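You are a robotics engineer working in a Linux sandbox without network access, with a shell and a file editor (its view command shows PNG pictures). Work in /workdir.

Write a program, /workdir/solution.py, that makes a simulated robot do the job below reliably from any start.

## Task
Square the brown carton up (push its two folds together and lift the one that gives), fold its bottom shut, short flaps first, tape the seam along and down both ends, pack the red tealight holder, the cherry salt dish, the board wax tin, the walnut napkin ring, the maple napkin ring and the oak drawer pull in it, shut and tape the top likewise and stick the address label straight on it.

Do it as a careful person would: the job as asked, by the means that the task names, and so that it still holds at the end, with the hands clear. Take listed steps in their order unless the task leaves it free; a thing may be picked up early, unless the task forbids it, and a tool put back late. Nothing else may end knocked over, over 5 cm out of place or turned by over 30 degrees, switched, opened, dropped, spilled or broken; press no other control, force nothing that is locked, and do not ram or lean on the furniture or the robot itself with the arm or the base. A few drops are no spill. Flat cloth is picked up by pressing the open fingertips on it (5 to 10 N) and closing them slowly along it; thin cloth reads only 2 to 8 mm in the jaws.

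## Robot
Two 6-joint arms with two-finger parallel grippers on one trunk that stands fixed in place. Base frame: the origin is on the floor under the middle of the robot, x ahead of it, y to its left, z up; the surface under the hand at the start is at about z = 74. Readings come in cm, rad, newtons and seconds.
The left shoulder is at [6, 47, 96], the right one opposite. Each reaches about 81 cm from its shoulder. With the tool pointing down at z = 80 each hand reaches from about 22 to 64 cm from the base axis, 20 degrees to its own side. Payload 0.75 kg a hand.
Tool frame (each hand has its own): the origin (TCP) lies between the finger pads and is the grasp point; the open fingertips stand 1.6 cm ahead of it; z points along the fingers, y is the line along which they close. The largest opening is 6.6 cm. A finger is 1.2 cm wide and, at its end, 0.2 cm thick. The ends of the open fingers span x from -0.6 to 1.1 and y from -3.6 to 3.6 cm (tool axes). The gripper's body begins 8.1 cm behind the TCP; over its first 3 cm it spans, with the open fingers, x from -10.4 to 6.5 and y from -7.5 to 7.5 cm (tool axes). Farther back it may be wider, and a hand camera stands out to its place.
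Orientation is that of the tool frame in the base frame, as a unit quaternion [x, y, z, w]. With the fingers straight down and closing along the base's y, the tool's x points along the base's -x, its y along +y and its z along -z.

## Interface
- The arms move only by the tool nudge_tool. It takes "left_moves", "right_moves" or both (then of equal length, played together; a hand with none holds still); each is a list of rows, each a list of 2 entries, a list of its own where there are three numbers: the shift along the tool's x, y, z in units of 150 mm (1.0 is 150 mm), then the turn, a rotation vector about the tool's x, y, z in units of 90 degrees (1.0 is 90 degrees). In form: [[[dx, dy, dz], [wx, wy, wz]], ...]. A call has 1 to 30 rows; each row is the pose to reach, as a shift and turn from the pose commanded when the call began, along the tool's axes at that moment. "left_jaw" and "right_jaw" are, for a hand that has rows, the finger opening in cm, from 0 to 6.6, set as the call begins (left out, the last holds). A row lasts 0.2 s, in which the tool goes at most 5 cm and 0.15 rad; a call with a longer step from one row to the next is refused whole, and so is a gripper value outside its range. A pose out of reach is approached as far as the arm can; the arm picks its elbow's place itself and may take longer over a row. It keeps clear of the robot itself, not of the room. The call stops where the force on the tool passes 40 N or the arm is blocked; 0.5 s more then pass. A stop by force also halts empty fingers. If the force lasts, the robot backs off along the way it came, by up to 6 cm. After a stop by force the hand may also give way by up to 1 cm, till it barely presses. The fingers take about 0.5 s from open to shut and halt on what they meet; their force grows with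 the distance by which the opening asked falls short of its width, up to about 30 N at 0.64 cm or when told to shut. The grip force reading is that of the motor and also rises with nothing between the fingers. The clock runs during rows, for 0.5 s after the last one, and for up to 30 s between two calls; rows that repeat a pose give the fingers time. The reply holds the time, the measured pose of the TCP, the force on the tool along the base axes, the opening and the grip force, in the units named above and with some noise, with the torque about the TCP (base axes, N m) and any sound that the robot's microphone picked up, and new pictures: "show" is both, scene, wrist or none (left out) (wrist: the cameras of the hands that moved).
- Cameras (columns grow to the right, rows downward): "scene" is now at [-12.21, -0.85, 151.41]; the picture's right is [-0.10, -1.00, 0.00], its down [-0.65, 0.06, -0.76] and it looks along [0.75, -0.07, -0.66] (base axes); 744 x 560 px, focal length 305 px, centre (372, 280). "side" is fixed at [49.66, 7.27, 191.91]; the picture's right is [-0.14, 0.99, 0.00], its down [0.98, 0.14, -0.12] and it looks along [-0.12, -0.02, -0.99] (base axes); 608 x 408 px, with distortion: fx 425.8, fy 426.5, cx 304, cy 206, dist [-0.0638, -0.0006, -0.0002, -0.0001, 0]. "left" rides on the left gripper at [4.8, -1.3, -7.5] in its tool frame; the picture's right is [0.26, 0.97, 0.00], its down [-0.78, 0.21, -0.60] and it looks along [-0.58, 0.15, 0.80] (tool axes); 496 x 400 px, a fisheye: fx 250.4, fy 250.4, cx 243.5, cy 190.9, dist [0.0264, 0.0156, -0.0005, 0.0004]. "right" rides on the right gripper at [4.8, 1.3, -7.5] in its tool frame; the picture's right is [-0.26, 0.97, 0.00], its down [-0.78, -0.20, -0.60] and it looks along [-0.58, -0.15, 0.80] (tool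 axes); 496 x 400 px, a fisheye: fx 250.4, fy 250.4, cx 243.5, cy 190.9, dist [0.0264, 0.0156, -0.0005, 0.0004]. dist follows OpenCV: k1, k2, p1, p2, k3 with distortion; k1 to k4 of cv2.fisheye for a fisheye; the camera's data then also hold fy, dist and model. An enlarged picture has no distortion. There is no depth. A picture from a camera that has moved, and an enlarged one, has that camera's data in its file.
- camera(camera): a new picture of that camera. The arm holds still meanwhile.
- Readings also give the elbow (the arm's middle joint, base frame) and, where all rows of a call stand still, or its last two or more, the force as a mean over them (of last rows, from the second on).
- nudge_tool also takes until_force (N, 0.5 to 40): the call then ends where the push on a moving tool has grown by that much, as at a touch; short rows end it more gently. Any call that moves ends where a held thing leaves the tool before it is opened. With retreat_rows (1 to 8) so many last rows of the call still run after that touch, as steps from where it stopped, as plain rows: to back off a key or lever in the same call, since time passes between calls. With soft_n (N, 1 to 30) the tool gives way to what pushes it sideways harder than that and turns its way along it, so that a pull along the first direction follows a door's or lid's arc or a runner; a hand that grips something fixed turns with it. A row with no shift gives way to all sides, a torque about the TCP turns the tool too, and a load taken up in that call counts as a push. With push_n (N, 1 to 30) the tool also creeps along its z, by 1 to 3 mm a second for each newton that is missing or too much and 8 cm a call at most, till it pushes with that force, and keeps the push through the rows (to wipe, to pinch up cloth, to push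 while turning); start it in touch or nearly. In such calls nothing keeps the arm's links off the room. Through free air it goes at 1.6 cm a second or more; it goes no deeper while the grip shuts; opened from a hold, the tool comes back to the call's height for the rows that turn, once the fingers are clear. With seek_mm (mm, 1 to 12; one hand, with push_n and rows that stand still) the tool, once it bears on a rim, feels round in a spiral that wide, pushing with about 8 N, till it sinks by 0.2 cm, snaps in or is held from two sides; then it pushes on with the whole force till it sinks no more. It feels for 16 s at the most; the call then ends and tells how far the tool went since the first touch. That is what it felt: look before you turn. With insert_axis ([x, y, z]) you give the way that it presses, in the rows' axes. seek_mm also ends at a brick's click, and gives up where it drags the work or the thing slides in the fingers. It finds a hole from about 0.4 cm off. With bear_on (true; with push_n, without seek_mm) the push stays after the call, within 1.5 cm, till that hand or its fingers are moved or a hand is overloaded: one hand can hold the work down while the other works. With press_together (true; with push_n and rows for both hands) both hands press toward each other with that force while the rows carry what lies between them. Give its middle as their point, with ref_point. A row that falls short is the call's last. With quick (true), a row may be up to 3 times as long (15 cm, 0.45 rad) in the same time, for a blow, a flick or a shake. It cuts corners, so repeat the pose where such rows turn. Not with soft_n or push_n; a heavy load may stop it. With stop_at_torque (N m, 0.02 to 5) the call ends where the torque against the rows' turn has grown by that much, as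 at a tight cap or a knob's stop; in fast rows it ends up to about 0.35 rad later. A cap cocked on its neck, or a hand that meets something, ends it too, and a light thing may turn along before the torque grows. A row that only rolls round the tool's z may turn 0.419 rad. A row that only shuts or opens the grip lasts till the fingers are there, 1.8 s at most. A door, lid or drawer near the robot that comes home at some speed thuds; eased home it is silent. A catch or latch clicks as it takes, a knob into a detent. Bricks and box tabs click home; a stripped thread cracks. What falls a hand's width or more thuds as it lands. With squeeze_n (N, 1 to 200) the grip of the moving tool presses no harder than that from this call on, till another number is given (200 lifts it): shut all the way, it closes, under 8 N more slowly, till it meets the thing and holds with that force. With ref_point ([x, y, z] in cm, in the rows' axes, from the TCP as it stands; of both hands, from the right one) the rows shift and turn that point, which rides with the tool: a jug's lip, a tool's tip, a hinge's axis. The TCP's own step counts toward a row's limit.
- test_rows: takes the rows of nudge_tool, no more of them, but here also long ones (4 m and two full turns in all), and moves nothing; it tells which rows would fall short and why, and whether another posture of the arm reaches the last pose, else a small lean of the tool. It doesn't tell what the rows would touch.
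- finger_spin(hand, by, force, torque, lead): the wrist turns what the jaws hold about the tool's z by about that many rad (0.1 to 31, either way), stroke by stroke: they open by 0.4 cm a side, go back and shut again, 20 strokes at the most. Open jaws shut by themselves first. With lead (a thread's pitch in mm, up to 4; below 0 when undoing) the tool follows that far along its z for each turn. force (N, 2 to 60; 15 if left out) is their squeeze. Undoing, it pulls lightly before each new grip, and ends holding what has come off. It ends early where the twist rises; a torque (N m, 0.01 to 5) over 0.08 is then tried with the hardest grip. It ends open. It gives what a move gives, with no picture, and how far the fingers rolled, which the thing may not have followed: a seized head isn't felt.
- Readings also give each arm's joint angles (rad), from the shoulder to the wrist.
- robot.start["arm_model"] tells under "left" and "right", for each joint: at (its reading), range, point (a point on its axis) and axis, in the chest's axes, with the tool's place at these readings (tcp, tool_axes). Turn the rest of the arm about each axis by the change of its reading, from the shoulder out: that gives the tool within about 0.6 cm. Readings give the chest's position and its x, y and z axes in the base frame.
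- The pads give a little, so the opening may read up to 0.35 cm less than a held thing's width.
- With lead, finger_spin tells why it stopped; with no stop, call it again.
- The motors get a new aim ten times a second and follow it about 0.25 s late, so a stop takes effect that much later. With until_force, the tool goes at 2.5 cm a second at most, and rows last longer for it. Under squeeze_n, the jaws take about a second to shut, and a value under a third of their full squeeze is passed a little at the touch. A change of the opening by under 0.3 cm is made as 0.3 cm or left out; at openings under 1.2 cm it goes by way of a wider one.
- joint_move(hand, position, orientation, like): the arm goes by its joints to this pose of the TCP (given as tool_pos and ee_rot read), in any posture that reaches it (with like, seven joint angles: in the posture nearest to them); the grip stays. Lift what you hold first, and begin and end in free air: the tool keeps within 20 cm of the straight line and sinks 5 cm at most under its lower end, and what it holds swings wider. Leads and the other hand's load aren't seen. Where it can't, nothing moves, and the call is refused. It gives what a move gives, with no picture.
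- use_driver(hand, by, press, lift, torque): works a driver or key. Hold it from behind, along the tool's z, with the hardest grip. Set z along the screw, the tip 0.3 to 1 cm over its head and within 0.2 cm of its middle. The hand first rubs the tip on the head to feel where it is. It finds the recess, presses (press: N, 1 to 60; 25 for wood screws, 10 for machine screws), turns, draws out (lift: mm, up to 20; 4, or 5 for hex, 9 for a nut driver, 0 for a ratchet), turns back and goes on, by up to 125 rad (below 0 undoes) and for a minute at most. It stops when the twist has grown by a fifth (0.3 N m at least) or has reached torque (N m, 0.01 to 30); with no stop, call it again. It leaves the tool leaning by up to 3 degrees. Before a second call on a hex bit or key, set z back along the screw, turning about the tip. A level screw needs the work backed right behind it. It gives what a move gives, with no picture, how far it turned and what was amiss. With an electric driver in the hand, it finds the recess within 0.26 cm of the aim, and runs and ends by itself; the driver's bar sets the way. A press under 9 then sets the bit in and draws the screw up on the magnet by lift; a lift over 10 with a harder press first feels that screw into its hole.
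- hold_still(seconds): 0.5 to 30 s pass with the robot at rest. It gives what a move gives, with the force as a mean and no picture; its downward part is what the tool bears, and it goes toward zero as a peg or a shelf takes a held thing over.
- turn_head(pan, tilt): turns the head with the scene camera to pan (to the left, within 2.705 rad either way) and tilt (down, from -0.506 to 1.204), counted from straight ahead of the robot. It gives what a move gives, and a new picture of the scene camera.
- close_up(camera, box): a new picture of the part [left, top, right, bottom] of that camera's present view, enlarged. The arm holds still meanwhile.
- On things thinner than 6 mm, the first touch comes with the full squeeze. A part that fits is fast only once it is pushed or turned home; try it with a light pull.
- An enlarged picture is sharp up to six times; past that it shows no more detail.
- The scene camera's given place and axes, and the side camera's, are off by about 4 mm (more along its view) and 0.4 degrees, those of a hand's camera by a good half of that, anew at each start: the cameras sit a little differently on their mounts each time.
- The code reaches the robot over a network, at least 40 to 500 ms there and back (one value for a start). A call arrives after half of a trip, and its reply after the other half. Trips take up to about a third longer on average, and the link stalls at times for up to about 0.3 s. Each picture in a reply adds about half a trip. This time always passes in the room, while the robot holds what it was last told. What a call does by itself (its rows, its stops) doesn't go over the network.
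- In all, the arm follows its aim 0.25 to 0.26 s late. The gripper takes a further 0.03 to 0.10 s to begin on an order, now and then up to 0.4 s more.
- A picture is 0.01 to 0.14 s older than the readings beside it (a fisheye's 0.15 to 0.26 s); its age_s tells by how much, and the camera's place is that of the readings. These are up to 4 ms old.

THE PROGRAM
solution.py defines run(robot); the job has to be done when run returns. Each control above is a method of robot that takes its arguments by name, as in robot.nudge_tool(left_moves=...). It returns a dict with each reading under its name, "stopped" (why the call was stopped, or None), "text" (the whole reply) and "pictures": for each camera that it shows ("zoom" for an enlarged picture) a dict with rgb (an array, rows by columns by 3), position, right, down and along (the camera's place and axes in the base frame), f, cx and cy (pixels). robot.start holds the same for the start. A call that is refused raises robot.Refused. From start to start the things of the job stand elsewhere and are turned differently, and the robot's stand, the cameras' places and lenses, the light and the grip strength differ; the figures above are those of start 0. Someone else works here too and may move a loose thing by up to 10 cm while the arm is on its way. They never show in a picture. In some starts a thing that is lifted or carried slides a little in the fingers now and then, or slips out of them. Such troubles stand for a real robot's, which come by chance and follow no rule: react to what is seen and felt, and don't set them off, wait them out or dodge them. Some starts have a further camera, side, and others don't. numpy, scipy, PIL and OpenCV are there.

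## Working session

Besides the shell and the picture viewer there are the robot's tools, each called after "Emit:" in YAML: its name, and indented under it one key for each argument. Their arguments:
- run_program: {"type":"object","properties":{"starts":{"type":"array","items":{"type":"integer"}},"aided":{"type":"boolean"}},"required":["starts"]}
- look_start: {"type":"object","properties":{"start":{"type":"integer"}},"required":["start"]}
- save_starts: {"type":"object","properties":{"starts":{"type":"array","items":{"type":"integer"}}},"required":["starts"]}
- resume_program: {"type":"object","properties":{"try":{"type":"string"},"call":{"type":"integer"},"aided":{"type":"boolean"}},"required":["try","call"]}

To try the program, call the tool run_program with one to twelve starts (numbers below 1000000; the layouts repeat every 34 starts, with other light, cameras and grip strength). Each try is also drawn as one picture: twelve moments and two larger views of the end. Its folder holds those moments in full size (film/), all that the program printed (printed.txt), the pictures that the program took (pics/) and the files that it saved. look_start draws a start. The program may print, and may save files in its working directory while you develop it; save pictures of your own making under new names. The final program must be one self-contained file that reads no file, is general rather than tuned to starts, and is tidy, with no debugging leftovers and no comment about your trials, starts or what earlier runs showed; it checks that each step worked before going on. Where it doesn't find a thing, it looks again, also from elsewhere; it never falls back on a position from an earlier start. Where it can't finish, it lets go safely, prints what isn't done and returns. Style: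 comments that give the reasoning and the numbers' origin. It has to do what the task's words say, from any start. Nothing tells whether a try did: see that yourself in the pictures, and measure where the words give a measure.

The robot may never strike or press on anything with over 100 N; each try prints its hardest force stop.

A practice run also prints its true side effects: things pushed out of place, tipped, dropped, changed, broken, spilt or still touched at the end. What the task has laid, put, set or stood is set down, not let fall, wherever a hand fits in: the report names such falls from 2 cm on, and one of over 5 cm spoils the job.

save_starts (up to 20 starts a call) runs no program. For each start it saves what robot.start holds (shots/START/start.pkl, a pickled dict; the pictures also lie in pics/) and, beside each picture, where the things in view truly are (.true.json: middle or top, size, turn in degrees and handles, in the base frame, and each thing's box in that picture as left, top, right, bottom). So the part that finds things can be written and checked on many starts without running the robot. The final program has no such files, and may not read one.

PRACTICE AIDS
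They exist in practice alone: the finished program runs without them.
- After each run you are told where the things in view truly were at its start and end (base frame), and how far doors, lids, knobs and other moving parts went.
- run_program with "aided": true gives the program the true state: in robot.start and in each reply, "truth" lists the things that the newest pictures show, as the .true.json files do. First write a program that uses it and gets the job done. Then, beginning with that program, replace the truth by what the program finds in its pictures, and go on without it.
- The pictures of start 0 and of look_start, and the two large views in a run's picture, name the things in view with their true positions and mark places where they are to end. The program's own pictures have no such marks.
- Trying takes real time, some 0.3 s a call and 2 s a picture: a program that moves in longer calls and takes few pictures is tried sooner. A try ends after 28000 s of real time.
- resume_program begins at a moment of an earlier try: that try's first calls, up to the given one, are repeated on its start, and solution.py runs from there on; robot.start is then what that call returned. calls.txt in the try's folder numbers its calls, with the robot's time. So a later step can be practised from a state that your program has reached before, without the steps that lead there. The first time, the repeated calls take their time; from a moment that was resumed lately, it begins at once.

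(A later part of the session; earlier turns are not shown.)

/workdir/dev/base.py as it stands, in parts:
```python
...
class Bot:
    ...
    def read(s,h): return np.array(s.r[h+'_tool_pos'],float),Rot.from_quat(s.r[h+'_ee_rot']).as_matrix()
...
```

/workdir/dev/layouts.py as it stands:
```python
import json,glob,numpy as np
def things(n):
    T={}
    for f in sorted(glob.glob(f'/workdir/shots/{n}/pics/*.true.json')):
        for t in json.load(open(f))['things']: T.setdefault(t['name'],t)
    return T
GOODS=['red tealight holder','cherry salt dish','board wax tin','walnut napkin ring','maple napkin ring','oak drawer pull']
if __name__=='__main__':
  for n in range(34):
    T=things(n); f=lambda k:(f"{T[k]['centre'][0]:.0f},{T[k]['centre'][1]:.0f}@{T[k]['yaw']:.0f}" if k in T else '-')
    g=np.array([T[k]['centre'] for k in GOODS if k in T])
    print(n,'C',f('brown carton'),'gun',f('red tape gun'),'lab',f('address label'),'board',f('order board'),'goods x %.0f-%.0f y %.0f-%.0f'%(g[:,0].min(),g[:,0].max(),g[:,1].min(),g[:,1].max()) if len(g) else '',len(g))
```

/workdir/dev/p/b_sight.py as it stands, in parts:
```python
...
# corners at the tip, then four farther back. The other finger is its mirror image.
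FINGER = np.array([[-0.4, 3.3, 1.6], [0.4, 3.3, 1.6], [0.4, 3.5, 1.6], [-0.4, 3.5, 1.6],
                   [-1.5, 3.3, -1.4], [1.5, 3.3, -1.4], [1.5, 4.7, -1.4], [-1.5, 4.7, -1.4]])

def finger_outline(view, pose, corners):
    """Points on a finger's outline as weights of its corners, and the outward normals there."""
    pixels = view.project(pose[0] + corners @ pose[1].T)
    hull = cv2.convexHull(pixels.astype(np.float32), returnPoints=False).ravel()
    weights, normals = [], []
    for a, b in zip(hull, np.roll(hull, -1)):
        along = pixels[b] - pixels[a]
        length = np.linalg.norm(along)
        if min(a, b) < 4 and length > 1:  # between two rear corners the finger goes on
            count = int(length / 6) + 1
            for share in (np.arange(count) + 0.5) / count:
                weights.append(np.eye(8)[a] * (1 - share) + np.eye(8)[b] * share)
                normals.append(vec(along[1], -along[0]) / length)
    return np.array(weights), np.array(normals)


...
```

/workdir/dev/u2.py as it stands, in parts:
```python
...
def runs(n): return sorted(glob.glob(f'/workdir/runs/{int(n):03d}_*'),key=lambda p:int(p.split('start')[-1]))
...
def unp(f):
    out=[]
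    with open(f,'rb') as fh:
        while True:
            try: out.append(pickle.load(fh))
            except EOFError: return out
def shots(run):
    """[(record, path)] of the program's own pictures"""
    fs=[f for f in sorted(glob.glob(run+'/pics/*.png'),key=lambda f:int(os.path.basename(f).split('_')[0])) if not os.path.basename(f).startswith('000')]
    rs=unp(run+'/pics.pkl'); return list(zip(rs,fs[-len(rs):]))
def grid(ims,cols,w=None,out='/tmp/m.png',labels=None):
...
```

```bash
cd /workdir/dev; python3 - <<'E'
import re
s=open('p/b_sight.py').read()
a=s.index('FINGER = np.array'); b=s.index('def finger_outline')
s=s[:a]+'''FINGER = np.array([[x, y, z] for z, xs, ys in ((1.6, (-0.16, 0.84), (3.3, 3.44)),
                                               (-1.4, (-1.26, 1.45), (3.61, 4.78)))
                   for x in xs for y in ys])


'''+s[b:]
open('p/b_sight.py','w').write(s)
E
python3 c1.py 0 12 | cut -c1-200; python3 -c "
from u2 import *
grid([shots(r)[1][1] for r in runs(70)],3,600)"
```

```text
0 2s n=1297 med=0.27 L [ 0.88  0.24 -0.11 -3.49  2.64 -0.06] [ 0.51 -0.27 -0.1 ] R [-1.27  0.09  0.21  5.23  1.25  0.14] [ 0.71 -0.52 -0.08] cam [-0.2   0.09 -0.78 -0.05 -0.09 -0.43]
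1 2s n=1475 med=0.36 L [-1.18  0.46 -0.14  2.74  1.86  1.88] [-0.26  0.3  -0.05] R [-0.36 -0.02  0.07  2.7  -0.62  1.96] [-0.29 -0.26  0.04] cam [ 0.01 -0.1   0.21  0.02  0.11  0.03]
2 2s n=1297 med=0.26 L [ 0.04  0.01 -0.32  0.42 -1.64  0.74] [-0.67  0.    0.05] R [-0.    0.12 -0.1  -0.8   1.09 -0.94] [0.01 0.15 0.1 ] cam [ 0.04 -0.02  0.5  -0.21  0.09  0.11]
3 2s n=1294 med=0.28 L [-1.43 -0.27 -0.34  4.42 -0.78 -2.42] [-0.18  0.41 -0.08] R [-1.14 -0.39 -0.69  3.51  2.42 -0.64] [ 0.7  -0.18 -0.17] cam [ 0.06 -0.08 -0.62  0.45  0.39 -0.03]
4 2s n=1257 med=0.27 L [ 0.67  0.21 -0.2  -2.41  1.2  -4.79] [ 0.02 -0.36 -0.07] R [ 0.81 -0.09  0.25 -2.56  1.48  0.32] [ 0.3   0.15 -0.04] cam [-0.05 -0.02 -0.3  -0.09  0.12 -0.05]
5 2s n=1246 med=0.26 L [ 0.83 -0.21 -0.08 -3.32  0.14 -2.42] [-0.08 -0.41  0.05] R [ 0.51 -0.05  0.68 -1.06  0.33 -1.93] [0.51 0.03 0.17] cam [-0.1   0.23  0.19 -0.16 -0.18  0.23]
6 2s n=1237 med=0.26 L [-1.28 -0.26 -0.22  4.36  2.24 -3.77] [0.7  0.6  0.11] R [-1.   -0.17  0.19  3.42 -0.53 -0.89] [-0.05 -0.15 -0.02] cam [ 0.11  0.18 -0.1   0.07  0.15 -0.25]
7 2s n=1369 med=0.25 L [-0.22 -0.1   0.06  0.21  0.09 -0.63] [ 0.11  0.38 -0.24] R [ 0.38 -0.16  0.17 -0.77  0.16 -1.39] [ 0.46  0.5  -0.08] cam [ 0.22 -0.12 -0.74  0.02  0.08  0.28]
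8 2s n=1526 med=0.28 L [ 0.06  0.5  -0.48  0.49 -0.35  2.82] [-0.01 -0.14 -0.15] R [ 0.32  0.08  0.32 -2.01 -0.18  2.18] [ 0.05  0.08 -0.15] cam [-0.02 -0.21 -0.51 -0.14 -0.07  0.14]
9 2s n=1222 med=0.29 L [-0.22  0.   -0.06  0.34  0.29  1.37] [ 0.01 -0.2   0.02] R [-0.99 -0.08 -0.23  3.27 -0.28  0.82] [-0.14 -0.41 -0.1 ] cam [-0.15 -0.08 -0.07 -0.    0.04 -0.31]
10 2s n=1395 med=0.30 L [ 0.55  0.06 -0.22 -0.66 -1.64 -0.8 ] [-0.27 -0.17  0.02] R [ 0.42  0.06 -0.07 -2.76  1.13 -1.63] [ 0.15  0.19 -0.26] cam [ 0.01 -0.19 -0.34  0.04  0.17 -0.08]
11 2s n=1480 med=0.28 L [ 0.02  0.03 -0.21 -0.23  0.22  0.43] [-0.25  0.27  0.04] R [ 0.46  0.06 -0.12 -1.36 -0.66  3.74] [-0.46  0.44  0.04] cam [ 0.18 -0.07  0.4  -0.02 -0.02  0.15]
```

View /tmp/m.png

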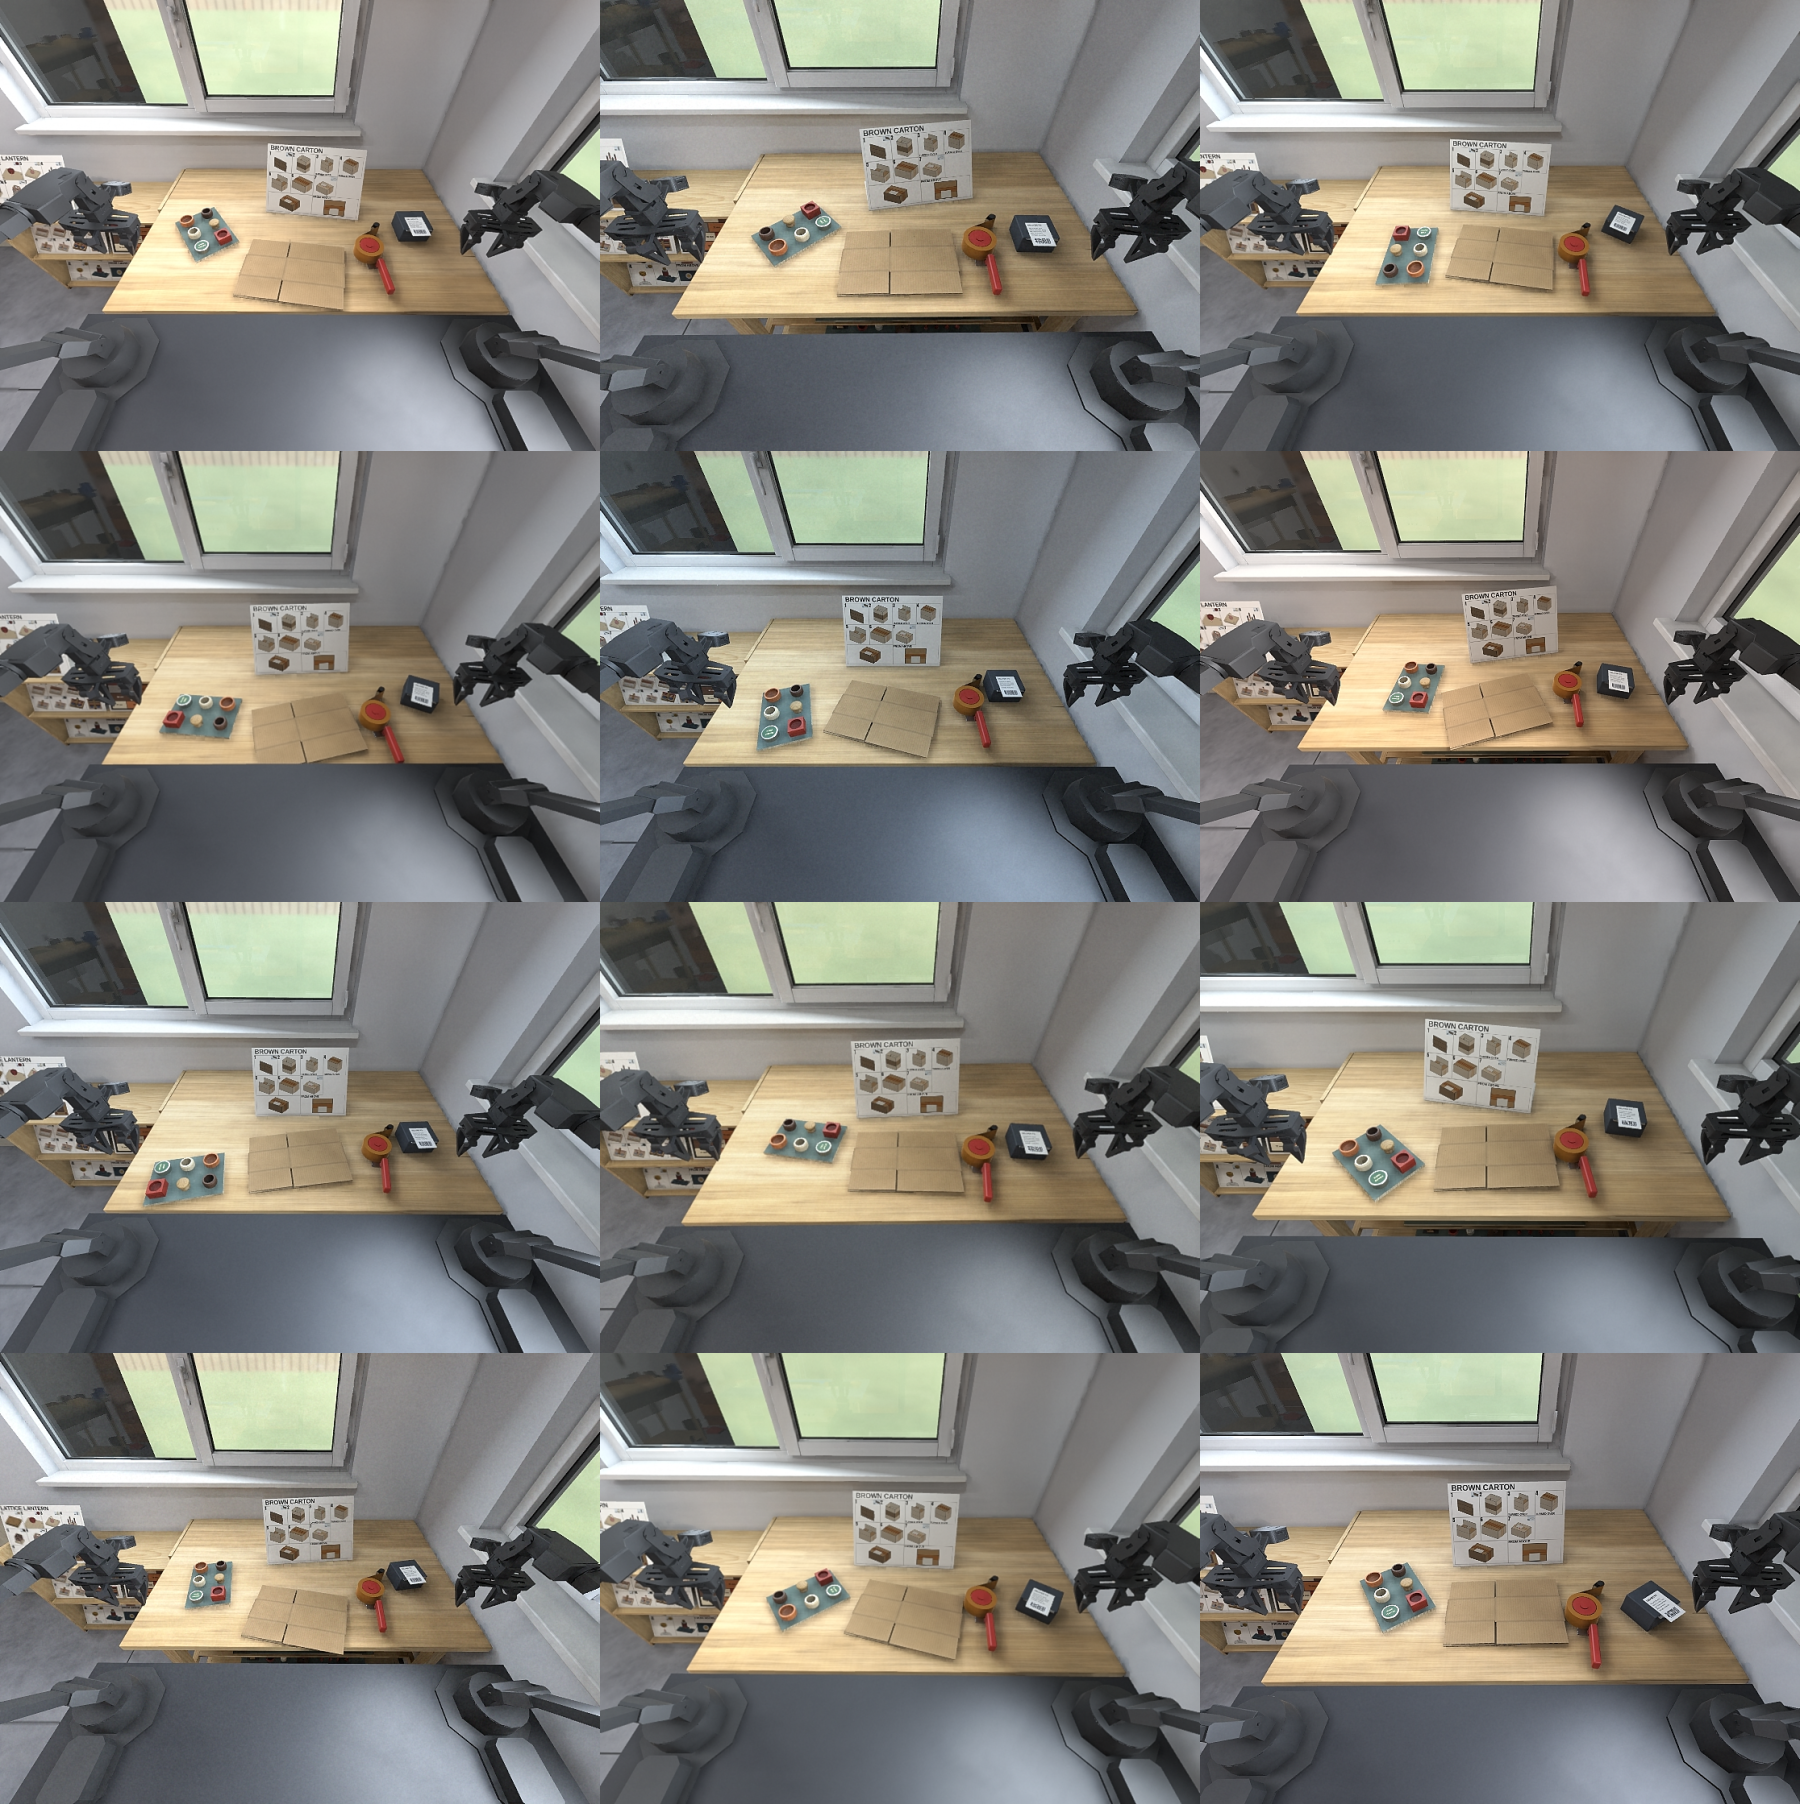

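```bash
cd /workdir/dev; cat plotlay.py; python3 - <<'E'
from layouts import *
T=things(27)
for k,t in T.items(): print(k,{a:b for a,b in t.items() if a not in('name','box')})
E
cat e5.py e7.py
```

```text
import sys; sys.path.insert(0,'/workdir/dev')
from layouts import *
import cv2
S=7
im=np.full((100*S,160*S,3),255,np.uint8)
def P(x,y): return (int((80-y)*S),int((100-x)*S))
for v in range(0,100,10): cv2.line(im,P(v,80),P(v,-80),(225,225,225)); cv2.putText(im,str(v),P(v,79),0,.4,(0,0,0))
for v in range(-80,80,10): cv2.line(im,P(0,v),P(100,v),(225,225,225)); cv2.putText(im,str(v),P(1,v),0,.4,(0,0,0))
def rect(t,col):
    a=np.radians(t['yaw']); u=np.array([np.cos(a),np.sin(a)]); v=np.array([-u[1],u[0]]); c=np.array(t['centre'][:2]); s=t['size']
    cv2.polylines(im,[np.array([P(*(c+i*u*s[0]/2+j*v*s[1]/2)) for i,j in((1,1),(1,-1),(-1,-1),(-1,1))])],True,col,1,cv2.LINE_AA)
names=set()
for n in range(34):
    T=things(n); names|=set(T)
    for k in GOODS:
        if k in T: cv2.circle(im,P(*T[k]['centre'][:2]),int(2.6*S),(0,150,0),1,cv2.LINE_AA)
    for k,col in(('red tape gun',(0,0,255)),('address label',(255,0,0)),('order board',(150,200,200))):
        if k in T: rect(T[k],col)
    if 'brown carton' in T: cv2.circle(im,P(*T['brown carton']['centre'][:2]),3,(0,80,160),-1)
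cv2.imwrite('/tmp/m.png',im); print([n for n in names if 'carton' not in n])
brown carton {'centre': [37.0, 18.4, 74.2], 'size': [22.0, 10.1, 0.4], 'yaw': -89.0, 'tilt': 0, 'foot_top_z': [74.0, 74.3]}
red tealight holder {'centre': [51.9, 47.2, 76.9], 'size': [5.2, 5.2, 3.4], 'yaw': -100.0, 'tilt': 0, 'foot_top_z': [75.2, 78.6]}
brown carton inside {'top': [32.6, 18.3, 82.3], 'size': [20.8, 14.8], 'yaw': -89.0}
cherry salt dish {'centre': [33.2, 41.6, 76.7], 'size': [5.6, 5.6, 3.0], 'yaw': -100.0, 'tilt': 0, 'foot_top_z': [75.2, 78.2]}
board wax tin {'centre': [50.4, 38.6, 76.3], 'size': [5.5, 5.5, 2.3], 'yaw': -100.0, 'tilt': 0, 'foot_top_z': [75.2, 77.5]}
walnut napkin ring {'centre': [34.8, 50.3, 76.7], 'size': [4.7, 4.7, 3.0], 'yaw': -100.0, 'tilt': 0, 'foot_top_z': [75.2, 78.2]}
maple napkin ring {'centre': [41.8, 40.1, 76.7], 'size': [4.7, 4.7, 3.0], 'yaw': -100.0, 'tilt': 0, 'foot_top_z': [75.2, 78.2]}
oak drawer pull {'centre': [43.4, 48.7, 76.9], 'size': [4.2, 4.2, 3.5], 'yaw': -100.0, 'tilt': 0, 'foot_top_z': [75.2, 78.7]}
address label {'centre': [49.7, -41.0, 81.5], 'size': [7.0, 10.0, 0.0], 'yaw': -90.0, 'tilt': 0, 'foot_top_z': [81.4, 81.6]}
brown carton back bottom flap {'centre': [28.3, 2.2, 75.1], 'handles': [[25.1, -1.4, 75.1]], 'moves': 'turns', 'axis': [0.02, -1.0, 0.0], 'pivot': [32.3, 2.3, 75.1], 'now': 0.0, 'shut_open': [90.0, 0.0]}
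brown carton back wall {'centre': [37.4, 2.4, 75.1], 'moves': 'turns', 'axis': [-1.0, -0.02, 0.0], 'pivot': [37.7, -8.6, 74.9], 'now': 178.0, 'shut_open': [90.0, 0.0]}
brown carton back top flap {'centre': [46.5, 2.6, 75.1], 'handles': [[49.8, 2.7, 75.1]], 'moves': 'turns', 'axis': [-0.02, 1.0, 0.0], 'pivot': [42.5, 2.6, 75.1], 'now': 0.0, 'shut_open': [90.0, 0.0]}
brown carton front bottom flap {'centre': [27.9, 18.2, 74.2], 'handles': [[24.6, 21.7, 74.2]], 'moves': 'turns', 'axis': [-0.02, 1.0, 0.0], 'pivot': [32.0, 18.3, 74.2], 'now': 0.0, 'shut_open': [90.0, 0.0]}
brown carton left bottom flap {'centre': [28.2, 21.2, 74.8], 'handles': [[25.1, 18.6, 74.9]], 'moves': 'turns', 'axis': [0.02, -1.0, 0.03], 'pivot': [32.3, 21.3, 74.8], 'now': 0.0, 'shut_open': [90.0, 0.0]}
brown carton left wall {'centre': [37.0, 21.4, 74.8], 'moves': 'turns', 'axis': [-1.0, -0.02, 0.0], 'pivot': [37.2, 13.4, 74.9], 'now': 2.0, 'shut_open': [90.0, 0.0]}
brown carton front top flap {'centre': [46.2, 18.6, 74.2], 'handles': [[49.4, 18.7, 74.2]], 'moves': 'turns', 'axis': [0.02, -1.0, 0.0], 'pivot': [42.1, 18.5, 74.2], 'now': 0.0, 'shut_open': [90.0, 0.0]}
def square(b):
    lw=lambda: b.seen['brown carton left wall']['now']
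    for hc in (0.2,0.0,0.35,0.1):
        A,B,C,u,v=flat(b)
        def RLf(t): return frame_zx(-Z*np.cos(t)+u*np.sin(t),-u)
        def RRf(t): return frame_zx(-Z*np.cos(t)-u*np.sin(t),u)
        RL=RLf(rad(31)); RR=RRf(rad(38))
        b.move(left=[tip(A-2*u+6*Z,RL),tip(A-2*u+2*Z,RL)],right=[tip(C+2*u+6*Z,RR),tip(C+2*u+2*Z,RR)],left_jaw=0,right_jaw=0); b.st()
        z0={}
        for h in SIDE:
            b.rel(h,-4*Z,until_force=8); b.st('down',h[0]); z0[h]=b.pose(h)[0][2]
        pl=tip(A-2*u,RL)[0]; pr=tip(C+2*u,RR)[0]; pl[2]=z0['left']+0.05; pr[2]=z0['right']+hc
        b.move(left=(pl,None),right=(pr,None))
        b.move(left=(pl+2.4*u,None),right=(pr-2.4*u,None),step=0.5); b.st('touch',tr='lw')
        cl=b.pose('left')[0]+RL@V(-0.5,0,1.6); cr=b.pose('right')[0]+RR@V(-0.5,0,1.6)
        dl=3.3*u-0.1*Z-1.2*v; dr=-3.9*u+0.7*Z-2.0*v
        b.move(left=tip(cl+dl,RL,x=-0.5),right=tip(cr+dr,RR,x=-0.5),step=0.5); b.st('  sq',tr='lw')
        dr=dr+2.3*Z-0.6*u
        b.move(right=tip(cr+dr+2.0*Z,RR,x=-0.5),step=0.5); b.st('  up',tr='lw')
        if lw()>4: break
        b.move(left=(pl+1*u+0.3*Z,None),right=(pr-1*u+0.5*Z,None),step=1)
    Bh=cr-16*u-0.56*Z
    def arc(th): return Bh+16*(u*np.cos(rad(th))+Z*np.sin(rad(th)))
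    for ths in [(10,15,20,30),(40,50,60,68),(75,82,88)]:
        L=[];Rr=[]
        for th in ths:
            s=np.interp(th,[7,20,40,70],[1,0.7,0.55,0.4]); sh=np.interp(th,[30,68],[0,14])*u
            L.append(tip(cl+dl*s+sh+np.interp(th,[20,30,50,75],[0,0.2,0.4,2.5])*Z+u*np.interp(th,[50,68,88],[0,0.7,0.2]),RLf(rad(np.interp(th,[45,80],[31,52]))),x=-0.5))
            Rr.append(tip(arc(th)+sh+dr*s*V(1,1,0)+Z*dr[2]*s*np.interp(th,[20,70,88],[1,0.3,0.1]),RRf(rad(np.interp(th,[30,70],[38,20]))),x=-0.5))
        b.move(left=L,right=Rr,step=1); b.st(f'  arc {th}',tr='lw')
    Bh=Bh+14*u
    b.shot('a0','scene',b.box)
    off=b.cmd['right'][0]+b.cmd['right'][1]@V(-0.5,0,1.6)-arc(th)
    b.move(right=tip(arc(92)+off*V(1,1,0),RRf(rad(15)),x=-0.5),step=1,hold=8,push_n=15,bear_on=True); b.st('  push',tr='lw')
    b.move(left=[(b.cmd['left'][0]-4*u+1*Z,None),(b.cmd['left'][0]-24*u+14*Z,DOWN)],step=2); b.st('  left away',tr='lw')
    b.shot('a1','scene',b.box)
    if lw()<60: return
    for ths in [(95,100,105,110),(115,120,125,130),(135,140,145)]:
        b.move(right=[tip(arc(th)+off*V(1,1,0)*np.interp(th,[92,130],[1,0]),RRf(rad(15)),x=-0.5) for th in ths],step=0.7,push_n=12,bear_on=True); b.st(f'  arc {ths[-1]}',tr='lw')
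        b.shot(f'a{ths[-1]}','scene',b.box)
    for ths in [(140,130,120,110),(100,90)]:
        b.move(right=[tip(arc(th)+1.5*Z,RRf(rad(15)),x=-0.5) for th in ths],step=1); b.st(f'  back {ths[-1]}',tr='lw')
    return u,v
def run(robot):
    b=Bot(robot)
    A,B,C,u,v=flat(b)
    b.box=boxat(robot.start['pictures']['scene'],B+8*Z+6*u,32)
    square(b)
    b.rel('right',3*u+5*Z,step=0.5); b.st('rel',tr='lw')
    b.take(b.rb.hold_still(seconds=20)); b.st('rel',tr='lw')
    b.shot('s','scene',b.box)
def box(b):
    c=b.seen['brown carton']; a=rad(c['yaw']); u=V(np.cos(a),np.sin(a),0); v=np.cross(Z,u)
    return V(*c['centre']),u,v
def run(robot):
    b=Bot(robot)
    sc=b.shot(None); c,u,v=box(b); bx=boxat(sc,V(36,2,88),30)
    b.move(right=(V(32,-27,105),None),left=(V(30,30,108),None))
    be=rad(30); t=rad(12)
    zt=(v*np.cos(be)+u*np.sin(be)); R0=frame(zt,Z); 
    cands=[]
    for s in (1,-1):
        R=rot(np.cross(Z,v),t)@frame(zt,s*Z); cands.append(R); 
    G=c+16.3*Z-10.3*v
    W=V(37,-3,74); psi=rad(-25); e=V(np.cos(psi),np.sin(psi),0)
    M0=np.column_stack([u,v,Z]); M1=np.column_stack([e,-Z,np.cross(e,-Z)]); T=M1@M0.T
    G1=W+8.15*M1[:,2]+(13.05+10.3)*Z
    if 0: log([q for q in ik('left',G,R)],[q for q in ik('left',G1,T@rot(np.cross(Z,v),-t)@R)],R[:,0])
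    R=cands[0]; R1=T@rot(np.cross(Z,v),-t)@R
    b.jaw('left',5,n=1)
    b.jmove('left',V(28,25,108),R); b.move(left=[(G-7*R[:,2]+12*Z,R),(G-7*R[:,2]+2*Z,R)]); b.st('pre','l',tr='bB bw')
    b.move(left=(G-7*R[:,2],R)); b.shot('t0','left')
    b.move(left=(G+0.3*Z,R),step=2); b.st('in','l',tr='bB bw')
    b.jaw('left',0,n=5); b.st('grip','l',tr='bB bw')
    b.shot('t1','scene',bx)
    b.move(left=(G+16*Z,R),step=1.5); b.st('lift','l',tr='bB bw')
    b.shot('t2','scene',bx)
    b.move(left=[(G1+10*Z,R1),(G1+4*Z,R1)],step=2,turn=0.1); b.st('turned','l',tr='bB bw')
    b.shot('t3','scene',bx)
    b.move(left=(G1-0.2*Z,R1),step=0.7); b.st('down','l',tr='all')
    b.jaw('left',4); b.st('open','l',tr='all')
    b.move(left=(G1-6*R1[:,2],R1))
    b.move(left=(G1-6*R1[:,2]+V(-5,20,2),R1))
    b.shot('t4','scene',bx); b.st('end','l',tr='all')
```

```bash
cd /workdir/dev; cat > lay2.py <<'E'
import sys; sys.path.insert(0,'/workdir/dev')
from layouts import *
from u2 import *
def allthings(n):
    T=things(n)
    for k in (n+34,n+68,n+102):
        for a,b in things(k).items(): T.setdefault(a,b)
    for r in glob.glob(f'/workdir/runs/07*_start{n}'):
        try:
            for a,b in unp(r+'/pics.pkl')[1]['truth'].items(): T.setdefault(a,b)
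        except Exception: pass
    return T
if __name__=='__main__':
    S=2.6; ims=[]; names=set()
    for n in range(34):
        im=np.full((int(75*S),int(130*S),3),255,np.uint8)
        P=lambda x,y:(int((65-y)*S),int((90-x)*S))
        for v in range(20,100,10): cv2.line(im,P(v,80),P(v,-80),(235,235,235))
        for v in range(-60,80,10): cv2.line(im,P(0,v),P(100,v),(235,235,235) if v else (180,180,180))
        def rect(c,yaw,s,col):
            a=np.radians(yaw); u=np.array([np.cos(a),np.sin(a)]); v=np.array([-u[1],u[0]]); c=np.array(c[:2])
            cv2.polylines(im,[np.array([P(*(c+i*u*s[0]/2+j*v*s[1]/2)) for i,j in((1,1),(1,-1),(-1,-1),(-1,1))])],True,col,1,cv2.LINE_AA)
        T=allthings(n); names|=set(T)
        for k in GOODS:
            if k in T: cv2.circle(im,P(*T[k]['centre'][:2]),int(2.6*S),(0,150,0),1,cv2.LINE_AA)
        for k,t in T.items():
            if k not in GOODS and 'carton' not in k and 'size' in t and 'centre' in t: rect(t['centre'],t['yaw'],t['size'],(255,0,0) if 'gun' in k else (0,0,255))
        t=T['brown carton']; a=np.radians(t['yaw']); rect(np.array(t['centre'][:2])+8*np.array([np.cos(a),np.sin(a)]),t['yaw'],(38,26),(160,80,0))
        ims.append(im); im[0]=0; im[:,0]=0
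        cv2.putText(im,str(n),(3,15),0,.5,(0,0,0))
    grid(ims,5); print([n for n in names if 'brown carton' not in n])
E
python3 lay2.py; ls ../shots
```

```text
0
1
10
11
12
13
14
15
16
17
18
19
2
20
21
22
23
24
25
26
27
28
29
3
30
31
32
33
4
5
6
7
8
9Traceback (most recent call last):
  File "/workdir/dev/lay2.py", line 28, in <module>
    t=T['brown carton']; a=np.radians(t['yaw']); rect(np.array(t['centre'][:2])+8*np.array([np.cos(a),np.sin(a)]),t['yaw'],(38,26),(160,80,0))
      ~^^^^^^^^^^^^^^^^
KeyError: 'brown carton'
```

View /tmp/m.png

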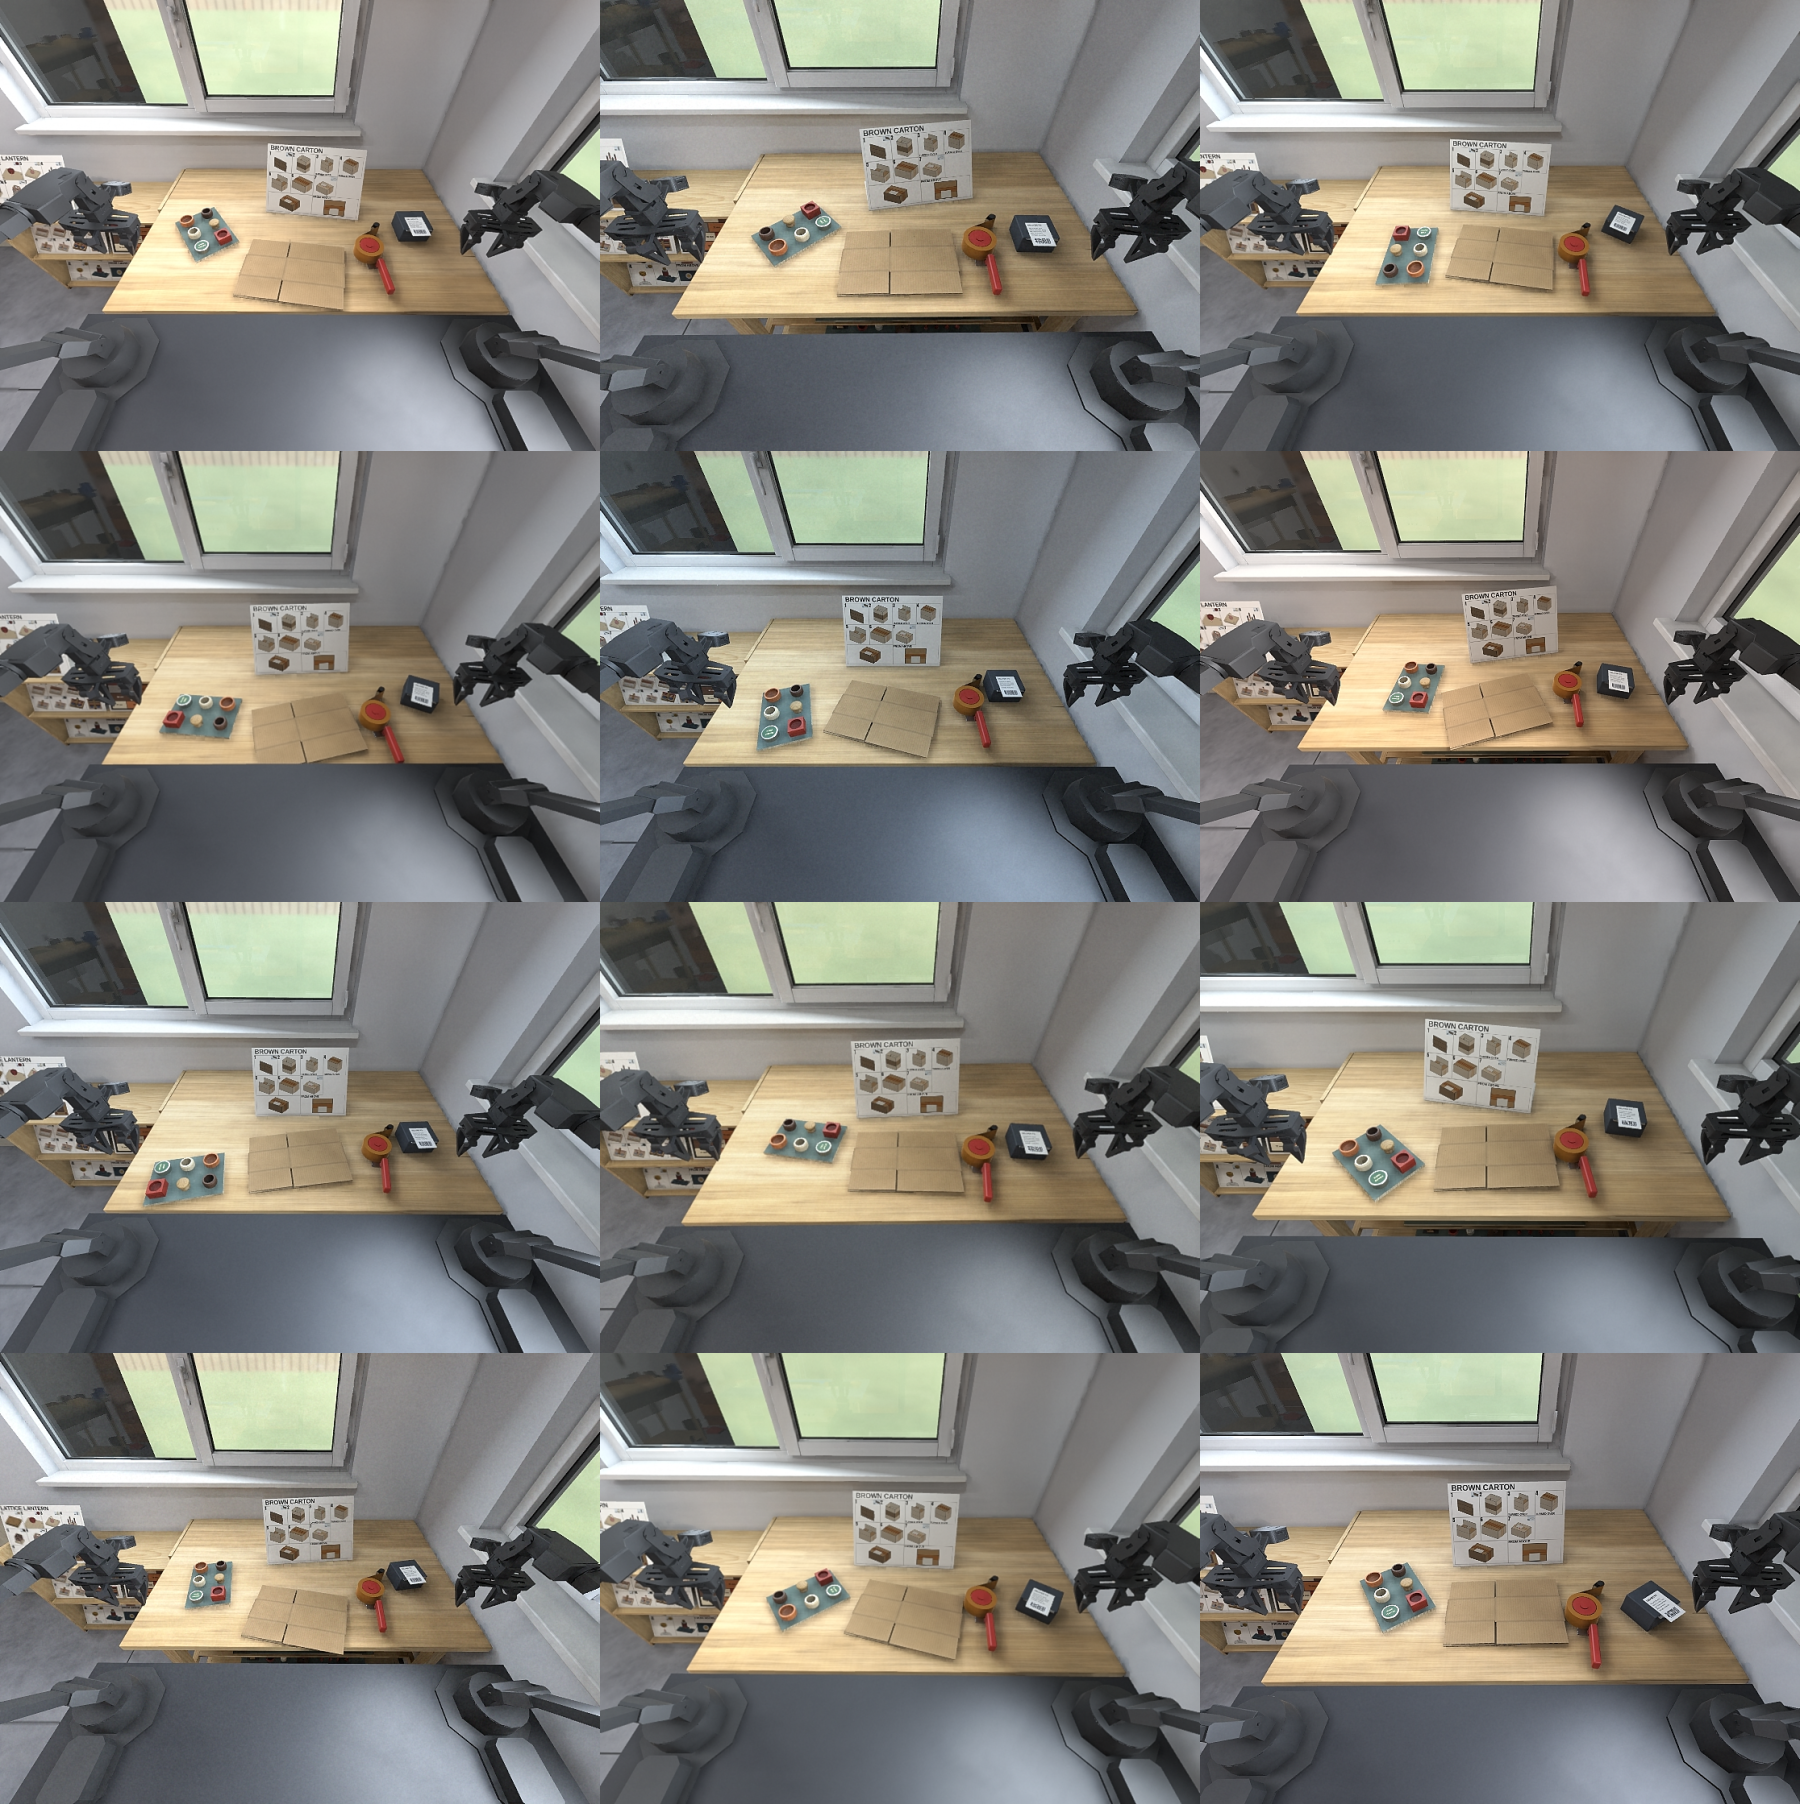

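```bash
cd /workdir/dev; python3 - <<'E'
s=open('lay2.py').read()
s=s.replace("    return T\nif","""    if 'brown carton' not in T:
        t=T['brown carton back wall']; ax=-np.array(t['axis']); yaw=np.degrees(np.arctan2(ax[1],ax[0]))-90; u=np.array([np.cos(np.radians(yaw)),np.sin(np.radians(yaw)),0])
        T['brown carton']=dict(centre=list(np.array(t['centre'])-16*u),yaw=yaw)
    return T
if""")
open('lay2.py','w').write(s)
E
python3 lay2.py
```

```text
['walnut napkin ring', 'label feeder', 'address label', 'red tealight holder', 'board wax tin', 'oak drawer pull', 'order board', 'red tape gun', 'cherry salt dish', 'maple napkin ring']
```

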